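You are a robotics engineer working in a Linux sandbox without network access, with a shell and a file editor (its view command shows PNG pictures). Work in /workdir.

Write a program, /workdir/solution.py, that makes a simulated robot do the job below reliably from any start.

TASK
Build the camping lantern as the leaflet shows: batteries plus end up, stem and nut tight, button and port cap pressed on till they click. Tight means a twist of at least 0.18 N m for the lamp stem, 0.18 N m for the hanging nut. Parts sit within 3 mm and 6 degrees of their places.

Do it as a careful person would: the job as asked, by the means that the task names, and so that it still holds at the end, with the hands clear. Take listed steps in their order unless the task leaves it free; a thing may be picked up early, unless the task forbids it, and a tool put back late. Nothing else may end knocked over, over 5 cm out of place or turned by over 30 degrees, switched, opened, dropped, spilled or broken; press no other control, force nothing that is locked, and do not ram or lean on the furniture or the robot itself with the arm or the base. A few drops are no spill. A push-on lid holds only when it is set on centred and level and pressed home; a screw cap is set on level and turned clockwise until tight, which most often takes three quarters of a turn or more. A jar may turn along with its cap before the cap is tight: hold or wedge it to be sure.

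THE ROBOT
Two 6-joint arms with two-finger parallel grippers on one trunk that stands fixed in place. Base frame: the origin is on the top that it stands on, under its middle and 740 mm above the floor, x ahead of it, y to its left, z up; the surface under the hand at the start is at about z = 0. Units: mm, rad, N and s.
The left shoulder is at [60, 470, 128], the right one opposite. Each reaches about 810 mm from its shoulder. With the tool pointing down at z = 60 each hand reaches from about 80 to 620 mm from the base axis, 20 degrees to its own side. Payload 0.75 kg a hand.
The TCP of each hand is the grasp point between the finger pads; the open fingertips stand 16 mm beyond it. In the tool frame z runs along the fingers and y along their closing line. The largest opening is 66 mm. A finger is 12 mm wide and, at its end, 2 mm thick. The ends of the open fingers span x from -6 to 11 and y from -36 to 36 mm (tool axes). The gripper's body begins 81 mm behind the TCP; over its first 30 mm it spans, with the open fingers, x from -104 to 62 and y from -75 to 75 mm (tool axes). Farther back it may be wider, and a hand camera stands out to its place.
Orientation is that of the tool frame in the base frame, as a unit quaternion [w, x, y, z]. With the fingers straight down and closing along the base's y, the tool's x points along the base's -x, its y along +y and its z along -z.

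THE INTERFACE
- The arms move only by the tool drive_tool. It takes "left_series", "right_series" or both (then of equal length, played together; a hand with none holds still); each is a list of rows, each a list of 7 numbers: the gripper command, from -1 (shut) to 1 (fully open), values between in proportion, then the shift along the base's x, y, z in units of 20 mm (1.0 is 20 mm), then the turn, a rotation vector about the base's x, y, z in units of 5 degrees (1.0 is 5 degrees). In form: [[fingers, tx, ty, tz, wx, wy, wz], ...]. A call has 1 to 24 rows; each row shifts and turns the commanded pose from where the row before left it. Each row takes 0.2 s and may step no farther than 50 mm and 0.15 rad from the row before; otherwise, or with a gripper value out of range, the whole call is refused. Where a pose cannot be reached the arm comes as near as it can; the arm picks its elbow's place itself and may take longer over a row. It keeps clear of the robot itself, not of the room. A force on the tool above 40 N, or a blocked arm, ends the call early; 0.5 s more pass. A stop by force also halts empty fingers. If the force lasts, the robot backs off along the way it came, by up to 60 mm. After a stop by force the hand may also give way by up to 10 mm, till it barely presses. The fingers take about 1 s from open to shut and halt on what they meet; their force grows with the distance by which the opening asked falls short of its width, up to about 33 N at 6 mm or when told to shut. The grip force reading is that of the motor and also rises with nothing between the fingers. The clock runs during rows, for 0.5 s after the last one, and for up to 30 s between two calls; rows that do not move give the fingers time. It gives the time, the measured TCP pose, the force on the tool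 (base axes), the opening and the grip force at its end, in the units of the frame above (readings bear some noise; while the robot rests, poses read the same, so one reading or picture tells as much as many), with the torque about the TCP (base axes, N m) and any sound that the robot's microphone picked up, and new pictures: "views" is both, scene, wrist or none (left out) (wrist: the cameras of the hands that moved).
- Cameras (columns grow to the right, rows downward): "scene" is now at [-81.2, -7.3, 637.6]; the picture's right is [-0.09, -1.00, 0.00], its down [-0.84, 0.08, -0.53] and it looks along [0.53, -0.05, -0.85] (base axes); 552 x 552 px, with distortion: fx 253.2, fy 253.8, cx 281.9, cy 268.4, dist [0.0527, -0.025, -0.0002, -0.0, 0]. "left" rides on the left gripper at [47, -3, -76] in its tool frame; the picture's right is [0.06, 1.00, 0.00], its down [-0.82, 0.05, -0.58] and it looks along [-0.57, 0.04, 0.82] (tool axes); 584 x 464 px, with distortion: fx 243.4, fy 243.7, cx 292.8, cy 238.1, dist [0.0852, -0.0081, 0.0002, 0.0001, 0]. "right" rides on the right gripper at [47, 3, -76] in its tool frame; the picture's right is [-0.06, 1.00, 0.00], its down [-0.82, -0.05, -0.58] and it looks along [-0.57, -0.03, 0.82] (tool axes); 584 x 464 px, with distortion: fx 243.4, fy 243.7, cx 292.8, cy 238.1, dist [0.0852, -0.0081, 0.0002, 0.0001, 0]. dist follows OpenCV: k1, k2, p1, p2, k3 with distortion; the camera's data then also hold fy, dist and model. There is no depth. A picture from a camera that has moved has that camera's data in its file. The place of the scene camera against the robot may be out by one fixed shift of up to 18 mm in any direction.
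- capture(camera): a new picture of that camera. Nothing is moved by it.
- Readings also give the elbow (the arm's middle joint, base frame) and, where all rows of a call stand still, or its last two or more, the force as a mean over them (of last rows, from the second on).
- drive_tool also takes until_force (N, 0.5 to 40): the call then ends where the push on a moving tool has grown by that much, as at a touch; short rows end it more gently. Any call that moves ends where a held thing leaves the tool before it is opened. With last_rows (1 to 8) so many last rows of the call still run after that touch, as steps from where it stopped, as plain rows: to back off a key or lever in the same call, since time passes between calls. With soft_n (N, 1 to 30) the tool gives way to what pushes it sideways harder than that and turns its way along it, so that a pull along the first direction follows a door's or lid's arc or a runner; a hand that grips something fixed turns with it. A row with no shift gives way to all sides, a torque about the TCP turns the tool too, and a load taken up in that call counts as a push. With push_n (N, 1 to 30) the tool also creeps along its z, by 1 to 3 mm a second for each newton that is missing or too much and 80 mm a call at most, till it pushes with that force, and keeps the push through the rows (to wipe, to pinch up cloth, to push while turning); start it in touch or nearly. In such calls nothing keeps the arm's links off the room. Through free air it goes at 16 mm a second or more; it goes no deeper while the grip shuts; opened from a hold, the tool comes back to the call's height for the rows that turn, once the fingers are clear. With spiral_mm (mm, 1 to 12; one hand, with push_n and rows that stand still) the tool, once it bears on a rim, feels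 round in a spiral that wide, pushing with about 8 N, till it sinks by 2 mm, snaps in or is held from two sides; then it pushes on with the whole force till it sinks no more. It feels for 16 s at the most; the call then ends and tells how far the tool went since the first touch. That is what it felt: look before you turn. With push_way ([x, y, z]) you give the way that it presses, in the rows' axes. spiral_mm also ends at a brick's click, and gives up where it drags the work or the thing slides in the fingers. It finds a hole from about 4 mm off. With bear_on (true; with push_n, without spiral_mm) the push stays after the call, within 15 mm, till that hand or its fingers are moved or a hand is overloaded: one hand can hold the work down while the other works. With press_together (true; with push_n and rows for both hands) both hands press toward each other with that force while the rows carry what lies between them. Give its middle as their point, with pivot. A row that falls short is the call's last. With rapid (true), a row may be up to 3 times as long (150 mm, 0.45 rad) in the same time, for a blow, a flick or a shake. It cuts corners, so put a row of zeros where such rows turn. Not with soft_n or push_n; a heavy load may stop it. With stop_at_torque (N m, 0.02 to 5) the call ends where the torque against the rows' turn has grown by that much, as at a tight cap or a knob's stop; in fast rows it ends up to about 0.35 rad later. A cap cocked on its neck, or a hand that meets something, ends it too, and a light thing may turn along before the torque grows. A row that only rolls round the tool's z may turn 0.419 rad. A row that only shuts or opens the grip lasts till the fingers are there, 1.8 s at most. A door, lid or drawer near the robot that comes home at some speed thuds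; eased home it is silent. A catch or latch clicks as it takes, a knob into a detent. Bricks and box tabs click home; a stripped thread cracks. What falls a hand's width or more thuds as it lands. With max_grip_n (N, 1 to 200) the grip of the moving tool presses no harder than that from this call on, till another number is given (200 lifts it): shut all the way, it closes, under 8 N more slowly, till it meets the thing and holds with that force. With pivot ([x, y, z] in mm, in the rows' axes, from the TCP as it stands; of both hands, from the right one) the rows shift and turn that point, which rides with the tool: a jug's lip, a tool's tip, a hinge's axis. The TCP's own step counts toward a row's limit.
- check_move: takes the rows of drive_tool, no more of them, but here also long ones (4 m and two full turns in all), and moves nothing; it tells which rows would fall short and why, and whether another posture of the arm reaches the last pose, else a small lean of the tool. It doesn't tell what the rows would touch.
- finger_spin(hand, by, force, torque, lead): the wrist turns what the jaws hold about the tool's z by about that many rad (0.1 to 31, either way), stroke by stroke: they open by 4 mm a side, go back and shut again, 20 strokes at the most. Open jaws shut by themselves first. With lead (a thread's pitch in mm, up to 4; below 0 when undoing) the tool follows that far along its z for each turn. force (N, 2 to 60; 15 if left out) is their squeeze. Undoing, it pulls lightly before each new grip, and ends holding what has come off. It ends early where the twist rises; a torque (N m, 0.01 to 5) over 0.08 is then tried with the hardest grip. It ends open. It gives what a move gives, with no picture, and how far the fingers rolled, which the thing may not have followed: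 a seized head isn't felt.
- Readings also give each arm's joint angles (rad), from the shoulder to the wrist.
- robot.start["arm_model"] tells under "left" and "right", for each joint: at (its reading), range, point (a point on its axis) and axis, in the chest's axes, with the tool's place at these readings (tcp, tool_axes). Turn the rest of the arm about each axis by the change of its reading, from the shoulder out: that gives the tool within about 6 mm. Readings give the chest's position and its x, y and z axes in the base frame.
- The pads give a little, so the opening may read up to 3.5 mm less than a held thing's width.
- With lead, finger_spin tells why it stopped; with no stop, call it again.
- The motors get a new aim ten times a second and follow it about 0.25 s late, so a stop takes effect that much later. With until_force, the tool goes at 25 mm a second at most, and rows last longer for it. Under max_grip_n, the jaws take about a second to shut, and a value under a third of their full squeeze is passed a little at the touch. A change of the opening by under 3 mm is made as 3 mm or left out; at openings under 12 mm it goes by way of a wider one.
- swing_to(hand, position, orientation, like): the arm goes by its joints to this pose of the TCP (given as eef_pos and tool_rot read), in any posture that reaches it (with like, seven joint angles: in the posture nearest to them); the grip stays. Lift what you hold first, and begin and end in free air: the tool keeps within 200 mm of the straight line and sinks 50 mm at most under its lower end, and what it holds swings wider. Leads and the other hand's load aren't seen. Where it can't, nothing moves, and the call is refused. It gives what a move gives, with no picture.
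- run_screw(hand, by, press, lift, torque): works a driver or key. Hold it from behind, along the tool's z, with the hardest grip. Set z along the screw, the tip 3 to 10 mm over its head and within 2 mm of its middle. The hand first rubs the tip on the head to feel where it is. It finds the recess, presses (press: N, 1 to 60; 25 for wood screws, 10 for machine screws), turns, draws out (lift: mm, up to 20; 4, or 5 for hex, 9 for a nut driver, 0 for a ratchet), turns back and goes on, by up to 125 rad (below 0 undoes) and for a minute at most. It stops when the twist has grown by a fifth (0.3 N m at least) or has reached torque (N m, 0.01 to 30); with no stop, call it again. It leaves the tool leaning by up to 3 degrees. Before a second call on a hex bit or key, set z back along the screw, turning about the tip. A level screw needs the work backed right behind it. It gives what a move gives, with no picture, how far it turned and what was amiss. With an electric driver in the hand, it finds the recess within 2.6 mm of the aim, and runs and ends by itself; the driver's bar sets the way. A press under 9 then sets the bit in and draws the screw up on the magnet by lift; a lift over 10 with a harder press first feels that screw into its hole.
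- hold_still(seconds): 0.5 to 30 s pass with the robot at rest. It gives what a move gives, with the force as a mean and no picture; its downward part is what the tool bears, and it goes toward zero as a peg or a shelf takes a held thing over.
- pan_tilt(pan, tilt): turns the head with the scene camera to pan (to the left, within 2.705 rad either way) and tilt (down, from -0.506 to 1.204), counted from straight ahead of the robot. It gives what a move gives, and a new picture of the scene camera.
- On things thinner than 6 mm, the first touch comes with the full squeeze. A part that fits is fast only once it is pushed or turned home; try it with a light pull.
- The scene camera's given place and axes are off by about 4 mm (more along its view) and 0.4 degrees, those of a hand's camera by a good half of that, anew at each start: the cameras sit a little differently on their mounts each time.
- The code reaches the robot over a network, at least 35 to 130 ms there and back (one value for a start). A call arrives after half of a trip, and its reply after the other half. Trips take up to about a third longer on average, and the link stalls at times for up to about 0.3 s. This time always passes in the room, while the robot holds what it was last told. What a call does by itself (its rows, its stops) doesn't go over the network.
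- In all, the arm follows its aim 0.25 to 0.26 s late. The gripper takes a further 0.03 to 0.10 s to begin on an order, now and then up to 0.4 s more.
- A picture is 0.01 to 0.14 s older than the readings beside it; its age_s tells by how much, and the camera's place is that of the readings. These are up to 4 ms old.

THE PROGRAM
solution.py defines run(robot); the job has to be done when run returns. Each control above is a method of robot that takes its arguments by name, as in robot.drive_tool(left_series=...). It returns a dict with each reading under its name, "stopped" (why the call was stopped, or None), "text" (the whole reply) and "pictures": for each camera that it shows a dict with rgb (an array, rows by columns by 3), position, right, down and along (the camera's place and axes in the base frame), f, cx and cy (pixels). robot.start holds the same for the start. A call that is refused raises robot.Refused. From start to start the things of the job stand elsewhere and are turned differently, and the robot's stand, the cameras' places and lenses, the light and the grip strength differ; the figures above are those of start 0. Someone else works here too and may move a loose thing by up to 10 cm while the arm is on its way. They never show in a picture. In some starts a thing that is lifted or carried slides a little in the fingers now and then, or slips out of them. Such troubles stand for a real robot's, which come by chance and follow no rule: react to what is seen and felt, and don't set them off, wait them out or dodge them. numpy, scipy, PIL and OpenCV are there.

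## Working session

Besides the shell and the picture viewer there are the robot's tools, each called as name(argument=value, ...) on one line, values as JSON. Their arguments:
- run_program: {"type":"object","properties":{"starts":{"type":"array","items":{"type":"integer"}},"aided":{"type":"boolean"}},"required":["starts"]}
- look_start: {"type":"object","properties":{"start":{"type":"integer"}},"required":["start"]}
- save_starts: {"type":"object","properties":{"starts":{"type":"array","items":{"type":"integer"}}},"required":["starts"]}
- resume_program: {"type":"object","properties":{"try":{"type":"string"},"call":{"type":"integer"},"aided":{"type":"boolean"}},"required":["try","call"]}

Start 0 reads:
t: 0.0
left_eef_pos: [320.7, 146.5, 223.7]
left_tool_rot: [-0.005, 0.003, 1.0, 0.006]
left_ft_force: [-0.1, 0.2, 0.0]
left_torque: [0.05, -0.03, 0.0]
left_width: 66.1
left_finger_force: 0.0
left_joint angles: [0.894, 0.206, 0.0, 1.319, 0.0, 1.634, 0.887]
left_elbow: [134.9, 377.0, 409.9]
right_eef_pos: [330.6, -123.8, 262.7]
right_tool_rot: [-0.005, -0.003, 1.0, -0.006]
right_ft_force: [1.0, 0.0, 0.7]
right_torque: [-0.06, 0.03, -0.01]
right_width: 66.1
right_finger_force: 0.1
right_joint angles: [0.908, 0.318, 0.0, 1.025, 0.0, 1.817, 0.901]
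right_elbow: [153.0, -351.2, 393.9]
chest position: [0.3, -0.1, 128.0]
chest axes: [[1.0, 0.0003, 0.0], [-0.0003, 1.0, 0.0], [0.0, 0.0, 1.0]]
head pan, tilt: [-0.093, 1.012]
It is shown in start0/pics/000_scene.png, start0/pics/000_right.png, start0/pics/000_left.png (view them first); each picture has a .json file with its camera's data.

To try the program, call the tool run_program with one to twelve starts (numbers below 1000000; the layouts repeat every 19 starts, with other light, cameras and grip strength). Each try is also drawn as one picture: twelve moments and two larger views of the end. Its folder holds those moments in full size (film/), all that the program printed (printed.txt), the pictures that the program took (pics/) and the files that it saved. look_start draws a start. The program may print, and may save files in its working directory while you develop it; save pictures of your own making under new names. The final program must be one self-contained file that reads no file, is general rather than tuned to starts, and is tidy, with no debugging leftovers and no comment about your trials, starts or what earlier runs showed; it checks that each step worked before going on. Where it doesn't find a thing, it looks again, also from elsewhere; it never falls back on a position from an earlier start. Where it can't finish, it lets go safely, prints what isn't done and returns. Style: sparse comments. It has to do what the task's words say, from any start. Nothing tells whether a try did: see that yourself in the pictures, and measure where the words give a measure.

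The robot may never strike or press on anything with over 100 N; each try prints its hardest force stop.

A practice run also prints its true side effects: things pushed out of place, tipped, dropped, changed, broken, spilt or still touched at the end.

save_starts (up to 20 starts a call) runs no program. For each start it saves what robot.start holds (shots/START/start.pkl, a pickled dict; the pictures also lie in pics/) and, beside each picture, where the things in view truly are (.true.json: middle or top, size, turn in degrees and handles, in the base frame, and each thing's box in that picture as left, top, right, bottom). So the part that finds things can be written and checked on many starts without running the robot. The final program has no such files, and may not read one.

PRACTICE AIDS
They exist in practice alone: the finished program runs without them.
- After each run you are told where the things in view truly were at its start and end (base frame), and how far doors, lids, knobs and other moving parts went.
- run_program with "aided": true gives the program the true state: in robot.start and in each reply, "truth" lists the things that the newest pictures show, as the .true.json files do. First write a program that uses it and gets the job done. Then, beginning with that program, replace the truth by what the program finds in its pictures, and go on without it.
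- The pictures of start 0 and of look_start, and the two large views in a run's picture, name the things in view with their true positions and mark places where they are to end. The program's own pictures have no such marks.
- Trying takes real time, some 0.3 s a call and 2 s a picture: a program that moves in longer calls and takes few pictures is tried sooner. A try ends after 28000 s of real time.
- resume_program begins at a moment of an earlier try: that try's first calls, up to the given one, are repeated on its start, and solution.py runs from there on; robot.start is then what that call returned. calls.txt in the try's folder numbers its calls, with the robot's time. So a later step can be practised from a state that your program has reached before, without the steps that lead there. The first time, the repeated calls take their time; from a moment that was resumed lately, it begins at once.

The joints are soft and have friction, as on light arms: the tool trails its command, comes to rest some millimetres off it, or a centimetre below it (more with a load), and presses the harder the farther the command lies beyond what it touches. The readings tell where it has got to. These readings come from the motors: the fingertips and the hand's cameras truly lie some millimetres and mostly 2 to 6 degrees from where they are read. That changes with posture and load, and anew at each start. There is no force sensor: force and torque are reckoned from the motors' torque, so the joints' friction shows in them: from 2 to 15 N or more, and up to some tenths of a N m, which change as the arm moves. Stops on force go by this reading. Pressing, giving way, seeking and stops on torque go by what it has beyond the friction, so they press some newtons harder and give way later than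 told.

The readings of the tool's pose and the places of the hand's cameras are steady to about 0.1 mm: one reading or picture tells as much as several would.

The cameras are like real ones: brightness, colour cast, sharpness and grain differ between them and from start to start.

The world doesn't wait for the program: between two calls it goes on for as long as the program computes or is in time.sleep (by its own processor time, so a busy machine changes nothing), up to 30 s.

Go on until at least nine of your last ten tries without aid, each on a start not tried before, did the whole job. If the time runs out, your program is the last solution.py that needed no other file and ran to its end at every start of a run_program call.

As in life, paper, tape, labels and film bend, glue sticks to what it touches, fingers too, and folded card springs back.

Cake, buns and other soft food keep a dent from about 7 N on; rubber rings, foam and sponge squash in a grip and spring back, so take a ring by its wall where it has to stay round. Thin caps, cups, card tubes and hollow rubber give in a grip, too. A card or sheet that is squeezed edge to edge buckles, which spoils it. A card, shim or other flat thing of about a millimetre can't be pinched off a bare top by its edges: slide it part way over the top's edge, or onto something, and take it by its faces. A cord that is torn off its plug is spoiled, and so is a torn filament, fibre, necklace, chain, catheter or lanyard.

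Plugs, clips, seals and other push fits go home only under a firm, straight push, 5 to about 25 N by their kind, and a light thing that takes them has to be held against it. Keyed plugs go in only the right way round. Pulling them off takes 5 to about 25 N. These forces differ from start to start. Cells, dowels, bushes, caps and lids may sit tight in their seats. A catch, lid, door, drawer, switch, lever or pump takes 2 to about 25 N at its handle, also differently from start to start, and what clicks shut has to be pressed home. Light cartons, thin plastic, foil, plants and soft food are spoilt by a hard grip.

```bash
cd /workdir; ls -laR . | head -50; cat start0/pics/*.json; nproc; free -g; python3 -c "import cv2, scipy, numpy; print(cv2.__version__, scipy.__version__, numpy.__version__)"; pip list 2>/dev/null
```

```text
.:
total 16
drwxr-xr-x  4 agent agent 4096 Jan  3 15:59 .
drwxr-xr-x 22 root  root  4096 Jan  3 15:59 ..
drwxr-xr-x  2 agent agent 4096 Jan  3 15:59 pics
drwxr-xr-x  3 agent agent 4096 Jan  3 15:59 start0

./pics:
total 8
drwxr-xr-x 2 agent agent 4096 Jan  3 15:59 .
drwxr-xr-x 4 agent agent 4096 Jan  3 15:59 ..

./start0:
total 12
drwxr-xr-x 3 agent agent 4096 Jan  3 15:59 .
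drwxr-xr-x 4 agent agent 4096 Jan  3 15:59 ..
drwxr-xr-x 2 agent agent 4096 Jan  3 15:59 pics

./start0/pics:
total 1264
drwxr-xr-x 2 agent agent   4096 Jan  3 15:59 .
drwxr-xr-x 3 agent agent   4096 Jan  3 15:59 ..
-rw-r--r-- 1 agent agent    273 Jan  1  1970 000_left.json
-rw-r--r-- 1 agent agent 418598 Jan  1  1970 000_left.png
-rw-r--r-- 1 agent agent    274 Jan  1  1970 000_right.json
-rw-r--r-- 1 agent agent 387541 Jan  1  1970 000_right.png
-rw-r--r-- 1 agent agent    271 Jan  1  1970 000_scene.json
-rw-r--r-- 1 agent agent 461735 Jan  1  1970 000_scene.png
{"position": [275.2, 142.3, 300.7], "right": [-0.0557, 0.9984, 0.0124], "down": [0.8225, 0.0388, 0.5675], "along": [0.5661, 0.0417, -0.8232], "f": 243.4, "cx": 292.8, "cy": 238.1, "fy": 243.7, "dist": [0.0852, -0.0081, 0.0002, 0.0001, 0], "model": "radial", "age_s": 0.127}{"position": [283.1, -121.4, 338.9], "right": [0.053, 0.9985, -0.0142], "down": [0.8223, -0.0356, 0.568], "along": [0.5666, -0.0418, -0.8229], "f": 243.4, "cx": 292.8, "cy": 238.1, "fy": 243.7, "dist": [0.0852, -0.0081, 0.0002, 0.0001, 0], "model": "radial", "age_s": 0.102}{"position": [-81.2, -7.3, 637.6], "right": [-0.0915, -0.9958, 0.0], "down": [-0.8441, 0.0776, -0.5306], "along": [0.5284, -0.0486, -0.8476], "f": 253.2, "cx": 281.9, "cy": 268.4, "fy": 253.8, "dist": [0.0527, -0.025, -0.0002, -0.0, 0], "model": "radial", "age_s": 0.123}2
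               total        used        free      shared  buff/cache   available
Mem:               3           0           3           0           0           3
Swap:              0           0           0
4.12.0 1.16.1 2.3.5
```

View /workdir/start0/pics/000_scene.png

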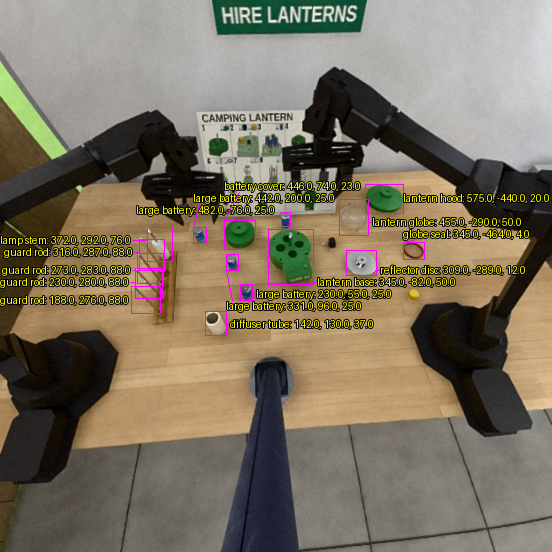

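View /workdir/start0/pics/000_right.png

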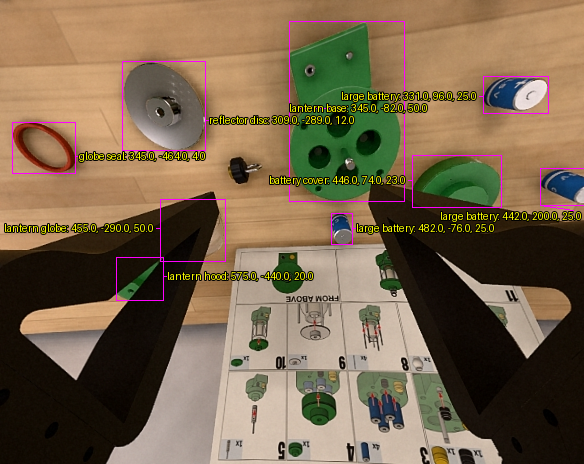

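View /workdir/start0/pics/000_left.png

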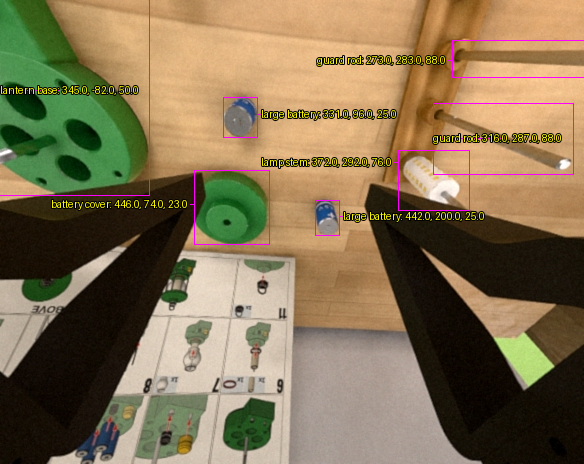

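save_starts(starts=[0,1,2,3,4,5,6,7,8,9,10,11,12,13,14,15,16,17,18])

```text
shots/0: start.pkl, pics/000_scene.true.json, pics/000_right.true.json, pics/000_left.true.json
shots/1: start.pkl, pics/000_scene.true.json, pics/000_right.true.json, pics/000_left.true.json
shots/2: start.pkl, pics/000_scene.true.json, pics/000_right.true.json, pics/000_left.true.json
shots/3: start.pkl, pics/000_scene.true.json, pics/000_right.true.json, pics/000_left.true.json
shots/4: start.pkl, pics/000_scene.true.json, pics/000_right.true.json, pics/000_left.true.json
shots/5: start.pkl, pics/000_scene.true.json, pics/000_right.true.json, pics/000_left.true.json
shots/6: start.pkl, pics/000_scene.true.json, pics/000_right.true.json, pics/000_left.true.json
shots/7: start.pkl, pics/000_scene.true.json, pics/000_right.true.json, pics/000_left.true.json
shots/8: start.pkl, pics/000_scene.true.json, pics/000_right.true.json, pics/000_left.true.json
shots/9: start.pkl, pics/000_scene.true.json, pics/000_right.true.json, pics/000_left.true.json
shots/10: start.pkl, pics/000_scene.true.json, pics/000_right.true.json, pics/000_left.true.json
shots/11: start.pkl, pics/000_scene.true.json, pics/000_right.true.json, pics/000_left.true.json
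shots/12: start.pkl, pics/000_scene.true.json, pics/000_right.true.json, pics/000_left.true.json
shots/13: start.pkl, pics/000_scene.true.json, pics/000_right.true.json, pics/000_left.true.json
shots/14: start.pkl, pics/000_scene.true.json, pics/000_right.true.json, pics/000_left.true.json
shots/15: start.pkl, pics/000_scene.true.json, pics/000_right.true.json, pics/000_left.true.json
shots/16: start.pkl, pics/000_scene.true.json, pics/000_right.true.json, pics/000_left.true.json
shots/17: start.pkl, pics/000_scene.true.json, pics/000_right.true.json, pics/000_left.true.json
shots/18: start.pkl, pics/000_scene.true.json, pics/000_right.true.json, pics/000_left.true.json
```

look_start(start=1)

```text
t: 0.0
left_eef_pos: [311.2, 166.9, 284.7]
left_tool_rot: [-0.005, 0.001, 1.0, 0.004]
left_ft_force: [-0.1, -0.6, 0.3]
left_torque: [0.01, 0.02, -0.06]
left_width: 66.0
left_finger_force: 0.0
left_joint angles: [0.878, 0.154, 0.0, 1.185, 0.003, 1.817, 0.876]
left_elbow: [127.1, 390.0, 414.9]
right_eef_pos: [266.9, -108.6, 279.3]
right_tool_rot: [-0.003, -0.003, 1.0, -0.006]
right_ft_force: [-0.3, 0.4, 0.4]
right_torque: [-0.05, 0.08, 0.02]
right_width: 66.0
right_finger_force: 0.1
right_joint angles: [1.051, 0.237, 0.0, 1.086, -0.002, 1.833, 1.045]
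right_elbow: [124.1, -357.8, 406.0]
chest position: [-0.0, -0.1, 128.1]
chest axes: [[1.0, 0.0002, 0.0], [-0.0002, 1.0, 0.0], [0.0, 0.0, 1.0]]
head pan, tilt: [0.049, 1.009]
pictures: runs/002_start1/pics/000_scene.png, runs/002_start1/pics/000_right.png, runs/002_start1/pics/000_left.png
```

```bash
cd /workdir; ls -R shots/0 runs; python3 -c "
import json
for c in ['scene','left']:
    d=json.load(open('shots/0/pics/000_%s.true.json'%c))
    print(type(d))
    if isinstance(d,dict):
        for k,v in d.items():
            if isinstance(v,list):
                for e in v: print(e)
            else: print(k,v)
    else:
        for e in d: print(e)
"
python3 -c "
import pickle
d=pickle.load(open('shots/0/start.pkl','rb'))
for k,v in d.items():
    if k=='pictures':
        for c,p in v.items(): print(c,{a:(b if a!='rgb' else b.shape) for a,b in p.items()})
    else: print(k,':',v)
"
```

```text
runs:
002_start1

runs/002_start1:
pics

runs/002_start1/pics:
000_left.json
000_left.png
000_right.json
000_right.png
000_scene.json
000_scene.png

shots/0:
pics
start.pkl

shots/0/pics:
000_left.json
000_left.png
000_left.true.json
000_right.json
000_right.png
000_right.true.json
000_scene.json
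000_scene.png
000_scene.true.json
<class 'dict'>
time_s 0.0
{'name': 'lantern base', 'centre': [345.0, -82.0, 50.0], 'size': [128.0, 168.0, 100.0], 'yaw': -79.0, 'tilt': 0, 'foot_top_z': [0.0, 100.0], 'box': [268, 229, 313, 284]}
{'name': 'large battery', 'centre': [230.0, 55.0, 25.0], 'size': [26.0, 26.0, 50.0], 'yaw': -58.0, 'tilt': 0, 'foot_top_z': [0.0, 51.0], 'box': [240, 284, 252, 300]}
{'name': 'guard rod', 'centre': [188.0, 276.0, 88.0], 'size': [6.0, 6.0, 160.0], 'yaw': -85.0, 'tilt': 0, 'foot_top_z': [8.0, 168.0], 'box': [131, 286, 160, 313]}
{'name': 'large battery', 'centre': [482.0, -76.0, 25.0], 'size': [26.0, 26.0, 50.0], 'yaw': 81.0, 'tilt': 0, 'foot_top_z': [0.0, 51.0], 'box': [281, 212, 290, 229]}
{'name': 'guard rod', 'centre': [230.0, 280.0, 88.0], 'size': [6.0, 6.0, 160.0], 'yaw': -85.0, 'tilt': 0, 'foot_top_z': [8.0, 168.0], 'box': [135, 268, 162, 298]}
{'name': 'large battery', 'centre': [442.0, 200.0, 25.0], 'size': [26.0, 26.0, 50.0], 'yaw': 167.0, 'tilt': 0, 'foot_top_z': [0.0, 51.0], 'box': [193, 227, 206, 243]}
{'name': 'guard rod', 'centre': [273.0, 283.0, 88.0], 'size': [6.0, 6.0, 160.0], 'yaw': -85.0, 'tilt': 0, 'foot_top_z': [8.0, 168.0], 'box': [137, 253, 163, 283]}
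{'name': 'large battery', 'centre': [331.0, 96.0, 25.0], 'size': [26.0, 26.0, 50.0], 'yaw': -145.0, 'tilt': 0, 'foot_top_z': [0.0, 51.0], 'box': [226, 254, 238, 270]}
{'name': 'guard rod', 'centre': [316.0, 287.0, 88.0], 'size': [6.0, 6.0, 160.0], 'yaw': -85.0, 'tilt': 0, 'foot_top_z': [8.0, 168.0], 'box': [139, 239, 164, 270]}
{'name': 'battery cover', 'centre': [446.0, 74.0, 23.0], 'size': [96.0, 96.0, 46.0], 'yaw': -88.0, 'tilt': 0, 'foot_top_z': [0.0, 46.0], 'box': [224, 220, 255, 249]}
{'name': 'diffuser tube', 'centre': [142.0, 130.0, 37.0], 'size': [36.0, 36.0, 74.0], 'yaw': -80.0, 'tilt': 0, 'foot_top_z': [0.0, 74.0], 'box': [205, 311, 226, 335]}
{'name': 'globe seal', 'centre': [345.0, -464.0, 4.0], 'size': [60.0, 60.0, 8.0], 'yaw': 83.0, 'tilt': 0, 'foot_top_z': [0.0, 8.0], 'box': [403, 242, 424, 259]}
{'name': 'lantern globe', 'centre': [455.0, -290.0, 50.0], 'size': [87.0, 87.0, 100.0], 'yaw': -91.0, 'tilt': 0, 'foot_top_z': [0.0, 100.0], 'box': [339, 199, 368, 235]}
{'name': 'reflector disc', 'centre': [309.0, -289.0, 12.0], 'size': [90.0, 90.0, 24.0], 'yaw': -91.0, 'tilt': 0, 'foot_top_z': [0.0, 24.0], 'box': [346, 250, 376, 275]}
{'name': 'lantern hood', 'centre': [575.0, -440.0, 20.0], 'size': [128.0, 128.0, 40.0], 'yaw': 113.0, 'tilt': 0, 'foot_top_z': [0.0, 40.0], 'box': [365, 184, 403, 213]}
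{'name': 'lamp stem', 'centre': [372.0, 292.0, 76.0], 'size': [26.0, 26.0, 137.0], 'yaw': -85.0, 'tilt': 0, 'foot_top_z': [8.0, 145.0], 'box': [147, 227, 172, 261]}
<class 'dict'>
time_s 0.0
{'name': 'lantern base', 'centre': [345.0, -82.0, 50.0], 'size': [128.0, 168.0, 100.0], 'yaw': -79.0, 'tilt': 0, 'foot_top_z': [0.0, 100.0], 'box': [-33, -20, 149, 195]}
{'name': 'large battery', 'centre': [230.0, 55.0, 25.0], 'size': [26.0, 26.0, 50.0], 'yaw': -58.0, 'tilt': 0, 'foot_top_z': [0.0, 51.0]}
{'name': 'guard rod', 'centre': [188.0, 276.0, 88.0], 'size': [6.0, 6.0, 160.0], 'yaw': -85.0, 'tilt': 0, 'foot_top_z': [8.0, 168.0]}
{'name': 'large battery', 'centre': [482.0, -76.0, 25.0], 'size': [26.0, 26.0, 50.0], 'yaw': 81.0, 'tilt': 0, 'foot_top_z': [0.0, 51.0]}
{'name': 'guard rod', 'centre': [230.0, 280.0, 88.0], 'size': [6.0, 6.0, 160.0], 'yaw': -85.0, 'tilt': 0, 'foot_top_z': [8.0, 168.0]}
{'name': 'large battery', 'centre': [442.0, 200.0, 25.0], 'size': [26.0, 26.0, 50.0], 'yaw': 167.0, 'tilt': 0, 'foot_top_z': [0.0, 51.0], 'box': [315, 200, 339, 235]}
{'name': 'guard rod', 'centre': [273.0, 283.0, 88.0], 'size': [6.0, 6.0, 160.0], 'yaw': -85.0, 'tilt': 0, 'foot_top_z': [8.0, 168.0], 'box': [452, 40, 614, 77]}
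{'name': 'large battery', 'centre': [331.0, 96.0, 25.0], 'size': [26.0, 26.0, 50.0], 'yaw': -145.0, 'tilt': 0, 'foot_top_z': [0.0, 51.0], 'box': [223, 97, 257, 137]}
{'name': 'guard rod', 'centre': [316.0, 287.0, 88.0], 'size': [6.0, 6.0, 160.0], 'yaw': -85.0, 'tilt': 0, 'foot_top_z': [8.0, 168.0], 'box': [433, 103, 573, 174]}
{'name': 'battery cover', 'centre': [446.0, 74.0, 23.0], 'size': [96.0, 96.0, 46.0], 'yaw': -88.0, 'tilt': 0, 'foot_top_z': [0.0, 46.0], 'box': [194, 170, 269, 244]}
{'name': 'diffuser tube', 'centre': [142.0, 130.0, 37.0], 'size': [36.0, 36.0, 74.0], 'yaw': -80.0, 'tilt': 0, 'foot_top_z': [0.0, 74.0]}
{'name': 'globe seal', 'centre': [345.0, -464.0, 4.0], 'size': [60.0, 60.0, 8.0], 'yaw': 83.0, 'tilt': 0, 'foot_top_z': [0.0, 8.0]}
{'name': 'lantern globe', 'centre': [455.0, -290.0, 50.0], 'size': [87.0, 87.0, 100.0], 'yaw': -91.0, 'tilt': 0, 'foot_top_z': [0.0, 100.0]}
{'name': 'reflector disc', 'centre': [309.0, -289.0, 12.0], 'size': [90.0, 90.0, 24.0], 'yaw': -91.0, 'tilt': 0, 'foot_top_z': [0.0, 24.0]}
{'name': 'lantern hood', 'centre': [575.0, -440.0, 20.0], 'size': [128.0, 128.0, 40.0], 'yaw': 113.0, 'tilt': 0, 'foot_top_z': [0.0, 40.0]}
{'name': 'lamp stem', 'centre': [372.0, 292.0, 76.0], 'size': [26.0, 26.0, 137.0], 'yaw': -85.0, 'tilt': 0, 'foot_top_z': [8.0, 145.0], 'box': [398, 150, 469, 210]}
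stopped : None
text : t: 0.0
left_eef_pos: [320.7, 146.5, 223.7]
left_tool_rot: [-0.005, 0.003, 1.0, 0.006]
left_ft_force: [-0.1, 0.2, 0.0]
left_torque: [0.05, -0.03, 0.0]
left_width: 66.1
left_finger_force: 0.0
left_joint angles: [0.894, 0.206, 0.0, 1.319, 0.0, 1.634, 0.887]
left_elbow: [134.9, 377.0, 409.9]
right_eef_pos: [330.6, -123.8, 262.7]
right_tool_rot: [-0.005, -0.003, 1.0, -0.006]
right_ft_force: [1.0, 0.0, 0.7]
right_torque: [-0.06, 0.03, -0.01]
right_width: 66.1
right_finger_force: 0.1
right_joint angles: [0.908, 0.318, 0.0, 1.025, 0.0, 1.817, 0.901]
right_elbow: [153.0, -351.2, 393.9]
chest position: [0.3, -0.1, 128.0]
chest axes: [[1.0, 0.0003, 0.0], [-0.0003, 1.0, 0.0], [0.0, 0.0, 1.0]]
head pan, tilt: [-0.093, 1.012]
t : 0.0
left_eef_pos : [320.7, 146.5, 223.7]
left_tool_rot : [-0.005, 0.003, 1.0, 0.006]
left_ft_force : [-0.1, 0.2, 0.0]
left_torque : [0.05, -0.03, 0.0]
left_width : 66.1
left_finger_force : 0.0
left_joint angles : [0.894, 0.206, 0.0, 1.319, 0.0, 1.634, 0.887]
left_elbow : [134.9, 377.0, 409.9]
right_eef_pos : [330.6, -123.8, 262.7]
right_tool_rot : [-0.005, -0.003, 1.0, -0.006]
right_ft_force : [1.0, 0.0, 0.7]
right_torque : [-0.06, 0.03, -0.01]
right_width : 66.1
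right_finger_force : 0.1
right_joint angles : [0.908, 0.318, 0.0, 1.025, 0.0, 1.817, 0.901]
right_elbow : [153.0, -351.2, 393.9]
chest position : [0.3, -0.1, 128.0]
chest axes : [[1.0, 0.0003, 0.0], [-0.0003, 1.0, 0.0], [0.0, 0.0, 1.0]]
head pan, tilt : [-0.093, 1.012]
scene {'position': array([-81.2,  -7.3, 637.6]), 'right': array([-0.0915, -0.9958,  0.    ]), 'down': array([-0.8441,  0.0776, -0.5306]), 'along': array([ 0.5284, -0.0486, -0.8476]), 'f': 253.2, 'cx': 281.9, 'cy': 268.4, 'fy': 253.8, 'dist': array([ 0.0527, -0.025 , -0.0002, -0.    ,  0.    ]), 'model': 'radial', 'age_s': 0.123, 'rgb': (552, 552, 3)}
right {'position': array([ 283.1, -121.4,  338.9]), 'right': array([ 0.053 ,  0.9985, -0.0142]), 'down': array([ 0.8223, -0.0356,  0.568 ]), 'along': array([ 0.5666, -0.0418, -0.8229]), 'f': 243.4, 'cx': 292.8, 'cy': 238.1, 'fy': 243.7, 'dist': array([ 0.0852, -0.0081,  0.0002,  0.0001,  0.    ]), 'model': 'radial', 'age_s': 0.102, 'rgb': (464, 584, 3)}
left {'position': array([275.2, 142.3, 300.7]), 'right': array([-0.0557,  0.9984,  0.0124]), 'down': array([0.8225, 0.0388, 0.5675]), 'along': array([ 0.5661,  0.0417, -0.8232]), 'f': 243.4, 'cx': 292.8, 'cy': 238.1, 'fy': 243.7, 'dist': array([ 0.0852, -0.0081,  0.0002,  0.0001,  0.    ]), 'model': 'radial', 'age_s': 0.127, 'rgb': (464, 584, 3)}
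arm_model : {'left': {'at': [0.89291, 0.20525, 0.0, 1.31912, 0.00052, 1.63415, 0.88698], 'range': [[-3.05433, 3.05433], [-1.81514, 1.22173], [0.0, 0.0], [0.03491, 3.10669], [-3.05433, 3.05433], [-1.8326, 2.19911], [-3.05433, 3.05433]], 'point': [[60.0, 470.0, -48.0], [60.0, 470.0, 0.0], [60.0, 470.0, 0.0], [134.9, 376.9, 281.6], [260.2, 221.3, 290.8], [322.9, 143.5, 295.5], [321.7, 144.9, 190.7]], 'axis': [[0.0, 0.0, -1.0], [0.7789, 0.6271, 0.0], [0.0, 0.0, 0.0], [0.7789, 0.6271, 0.0], [-0.6265, 0.7781, -0.0463], [0.7789, 0.6271, -0.0004], [0.0111, -0.013, 0.9999]], 'slides': [False, False, False, False, False, False, False], 'tcp': [320.7, 146.1, 95.8], 'tool_axes': [[-0.9999, 0.0052, 0.0103], [0.0053, 0.9999, 0.013], [-0.0103, 0.013, -0.9999]]}, 'right': {'at': [0.90757, 0.318, 0.0, 1.02381, 0.00052, 1.81602, 0.90129], 'range': [[-3.05433, 3.05433], [-1.81514, 1.22173], [0.0, 0.0], [0.03491, 3.10669], [-3.05433, 3.05433], [-1.8326, 2.19911], [-3.05433, 3.05433]], 'point': [[60.0, -470.0, -48.0], [60.0, -470.0, 0.0], [60.0, -470.0, 0.0], [152.6, -351.5, 266.4], [272.5, -198.0, 311.7], [332.4, -121.2, 334.4], [331.3, -122.6, 229.7]], 'axis': [[0.0, 0.0, 1.0], [-0.7881, 0.6156, 0.0], [0.0, 0.0, 0.0], [-0.7881, 0.6156, 0.0], [0.5995, 0.7675, 0.2269], [-0.7881, 0.6155, 0.0005], [-0.0105, -0.0126, -0.9999]], 'slides': [False, False, False, False, False, False, False], 'tcp': [330.4, -123.8, 134.7], 'tool_axes': [[-0.9999, -0.0055, 0.0098], [-0.0057, 0.9999, -0.0125], [-0.0097, -0.0126, -0.9999]]}}
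```

View /workdir/runs/002_start1/pics/000_scene.png

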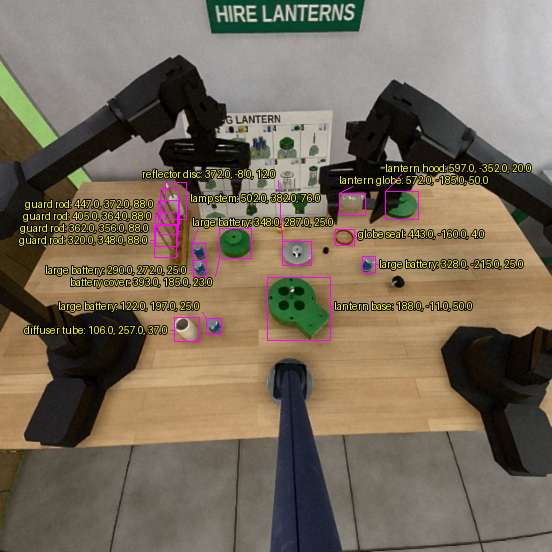

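```bash
cd /workdir; mkdir -p v; cat > /tmp/m.py <<'E'
import cv2,numpy as np,json
for part,rng in enumerate([range(0,6),range(6,12),range(12,19)]):
    ims=[]
    for s in rng:
        im=cv2.imread(f'shots/{s}/pics/000_scene.png')[130:380,60:500]
        im=cv2.resize(im,None,fx=1.8,fy=1.8,interpolation=cv2.INTER_CUBIC)
        cv2.putText(im,str(s),(5,25),0,0.9,(0,0,255),2)
        ims.append(im)
    while len(ims)%2: ims.append(ims[0]*0)
    cv2.imwrite(f'v/all{part}.png',np.vstack([np.hstack(ims[i:i+2]) for i in range(0,len(ims),2)]))
for s in range(19):
    names={}
    for c in ['scene','left','right']:
        d=json.load(open(f'shots/{s}/pics/000_{c}.true.json'))
        k=[k for k in d if isinstance(d[k],list)][0]
        for e in d[k]:
            names[(e['name'],tuple(e['centre']))]=e
    print(s, '; '.join(f"{n[0].split()[-1]} {int(n[1][0])},{int(n[1][1])}"+(f" yaw{e['yaw']}" if 'base' in n[0] or 'stem' in n[0] else '') for n,e in sorted(names.items())))
E
python3 /tmp/m.py
```

```text
0 cover 446,74; tube 142,130; seal 345,-464; rod 188,276; rod 230,280; rod 273,283; rod 316,287; stem 372,292 yaw-85.0; base 345,-82 yaw-79.0; globe 455,-290; hood 575,-440; battery 230,55; battery 331,96; battery 442,200; battery 482,-76; disc 309,-289
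1 cover 393,185; tube 106,257; seal 443,-160; rod 320,348; rod 362,356; rod 405,364; rod 447,372; stem 502,382 yaw-80.0; base 188,-11 yaw-43.0; globe 572,-185; hood 597,-352; battery 122,197; battery 290,272; battery 328,-215; battery 348,287; disc 372,-8
2 cover 360,136; tube 181,322; seal 109,-204; rod 298,291; rod 340,288; rod 383,285; rod 426,283; stem 482,279 yaw-94.0; base 276,-69 yaw-94.0; globe 380,-292; hood 379,-485; battery 58,258; battery 160,36; battery 162,103; battery 349,379; disc 223,-376
3 cover 387,123; tube 486,77; seal 222,-167; rod 250,272; rod 292,270; rod 335,268; rod 378,266; stem 434,263 yaw-93.0; base 371,-70 yaw-94.0; globe 403,-266; hood 492,-513; battery 197,127; battery 205,-56; battery 261,25; battery 505,-87; disc 192,-359
4 cover 286,120; tube 441,410; seal -25,-219; rod 228,303; rod 271,301; rod 314,300; rod 357,298; stem 413,296 yaw-92.0; base 232,-30 yaw-94.0; globe 461,-298; hood 429,-449; battery 185,169; battery 345,-108; battery 366,413; battery 417,225; disc 227,-300
5 cover 417,191; tube 223,172; seal 294,-195; rod 419,409; rod 460,397; rod 501,384; rod 543,372; stem 596,357 yaw-106.0; base 386,32 yaw-93.0; globe 534,-234; hood 447,-384; battery 136,250; battery 375,475; battery 485,-87; battery 523,226; disc 414,-180
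6 cover 436,96; tube 273,166; seal 291,-285; rod 302,244; rod 345,241; rod 388,238; rod 431,234; stem 487,230 yaw-94.0; base 376,-88 yaw114.0; globe 503,-266; hood 552,-445; battery 130,182; battery 202,263; battery 276,90; battery 465,373; disc 228,-409
7 cover 91,148; tube 331,442; seal 188,-94; rod 287,349; rod 329,341; rod 371,332; rod 413,323; stem 468,312 yaw-102.0; base 341,-94 yaw79.0; globe 537,-239; hood 566,-395; battery 230,35; battery 244,242; battery 382,63; battery 425,231; disc 227,-499
8 cover 274,403; tube 397,94; seal 195,-286; rod 215,266; rod 258,267; rod 301,268; rod 344,268; stem 400,269 yaw-89.0; base 218,-64 yaw30.0; globe 538,-253; hood 473,-426; battery 171,132; battery 335,142; battery 421,-12; battery 494,284; disc 321,-296
9 cover 47,226; tube 176,177; seal 221,-366; rod 240,296; rod 281,283; rod 322,269; rod 363,256; stem 416,238 yaw-108.0; base 295,1 yaw-82.0; globe 118,-166; hood 532,-238; battery 148,82; battery 308,124; battery 397,515; battery 445,133; disc 256,-229
10 cover 355,178; tube 112,275; seal 78,-239; rod 218,299; rod 260,296; rod 303,293; rod 346,289; stem 402,285 yaw-94.0; base 307,-18 yaw-108.0; globe 385,-198; hood 491,-358; battery 133,95; battery 206,371; battery 229,-137; battery 346,420; disc 265,-240
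11 cover 360,217; tube 312,525; seal 357,-179; rod 235,314; rod 278,316; rod 321,319; rod 363,321; stem 419,324 yaw-87.0; base 276,39 yaw-92.0; globe 488,-241; hood 305,-424; battery 90,211; battery 103,78; battery 171,190; battery 360,132; disc 218,-136
12 cover 417,246; tube 425,339; seal 104,-50; rod 262,421; rod 305,418; rod 348,415; rod 391,412; stem 447,409 yaw-94.0; base 304,72 yaw-94.0; globe 435,-148; hood 360,-291; battery 142,216; battery 213,551; battery 300,296; battery 362,504; disc 300,-85
13 cover 432,189; tube 121,299; seal 288,-82; rod 275,296; rod 318,299; rod 361,302; rod 404,305; stem 460,309 yaw-86.0; base 411,9 yaw-175.0; globe 496,-427; hood 277,-385; battery 199,99; battery 240,230; battery 291,440; battery 294,205; disc 400,-212
14 cover 376,165; tube 137,241; seal 237,133; rod 317,355; rod 359,361; rod 402,368; rod 444,374; stem 500,382 yaw-82.0; base 286,9 yaw-83.0; globe 473,-180; hood 581,-324; battery 154,85; battery 336,-116; battery 355,266; battery 401,-91; disc 346,-219
15 cover 299,285; tube 187,147; seal 309,-125; rod 189,404; rod 232,409; rod 275,413; rod 317,417; stem 373,423 yaw-84.0; base 304,111 yaw-177.0; globe 444,-77; hood 540,-244; battery 101,65; battery 166,70; battery 444,117; battery 490,435; disc 158,-221
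16 cover 291,224; tube 201,515; seal 123,-78; rod 308,424; rod 351,429; rod 393,434; rod 436,439; stem 492,445 yaw-83.0; base 283,62 yaw-82.0; globe 262,-334; hood 447,-277; battery 113,200; battery 226,422; battery 344,364; battery 400,188; disc 362,-116
17 cover 305,122; tube 157,-36; seal 170,-345; rod 263,248; rod 306,246; rod 349,245; rod 392,243; stem 448,241 yaw-92.0; base 336,-120 yaw-90.0; globe 407,-332; hood 581,-409; battery 151,327; battery 198,193; battery 404,13; battery 446,154; disc 273,-425
18 cover 356,164; tube 152,294; seal 139,-194; rod 281,393; rod 324,396; rod 367,399; rod 410,402; stem 466,406 yaw-86.0; base 327,-6 yaw-80.0; globe 244,-397; hood 521,-370; battery 325,-144; battery 340,272; battery 453,304; battery 587,415; disc 351,-228
```

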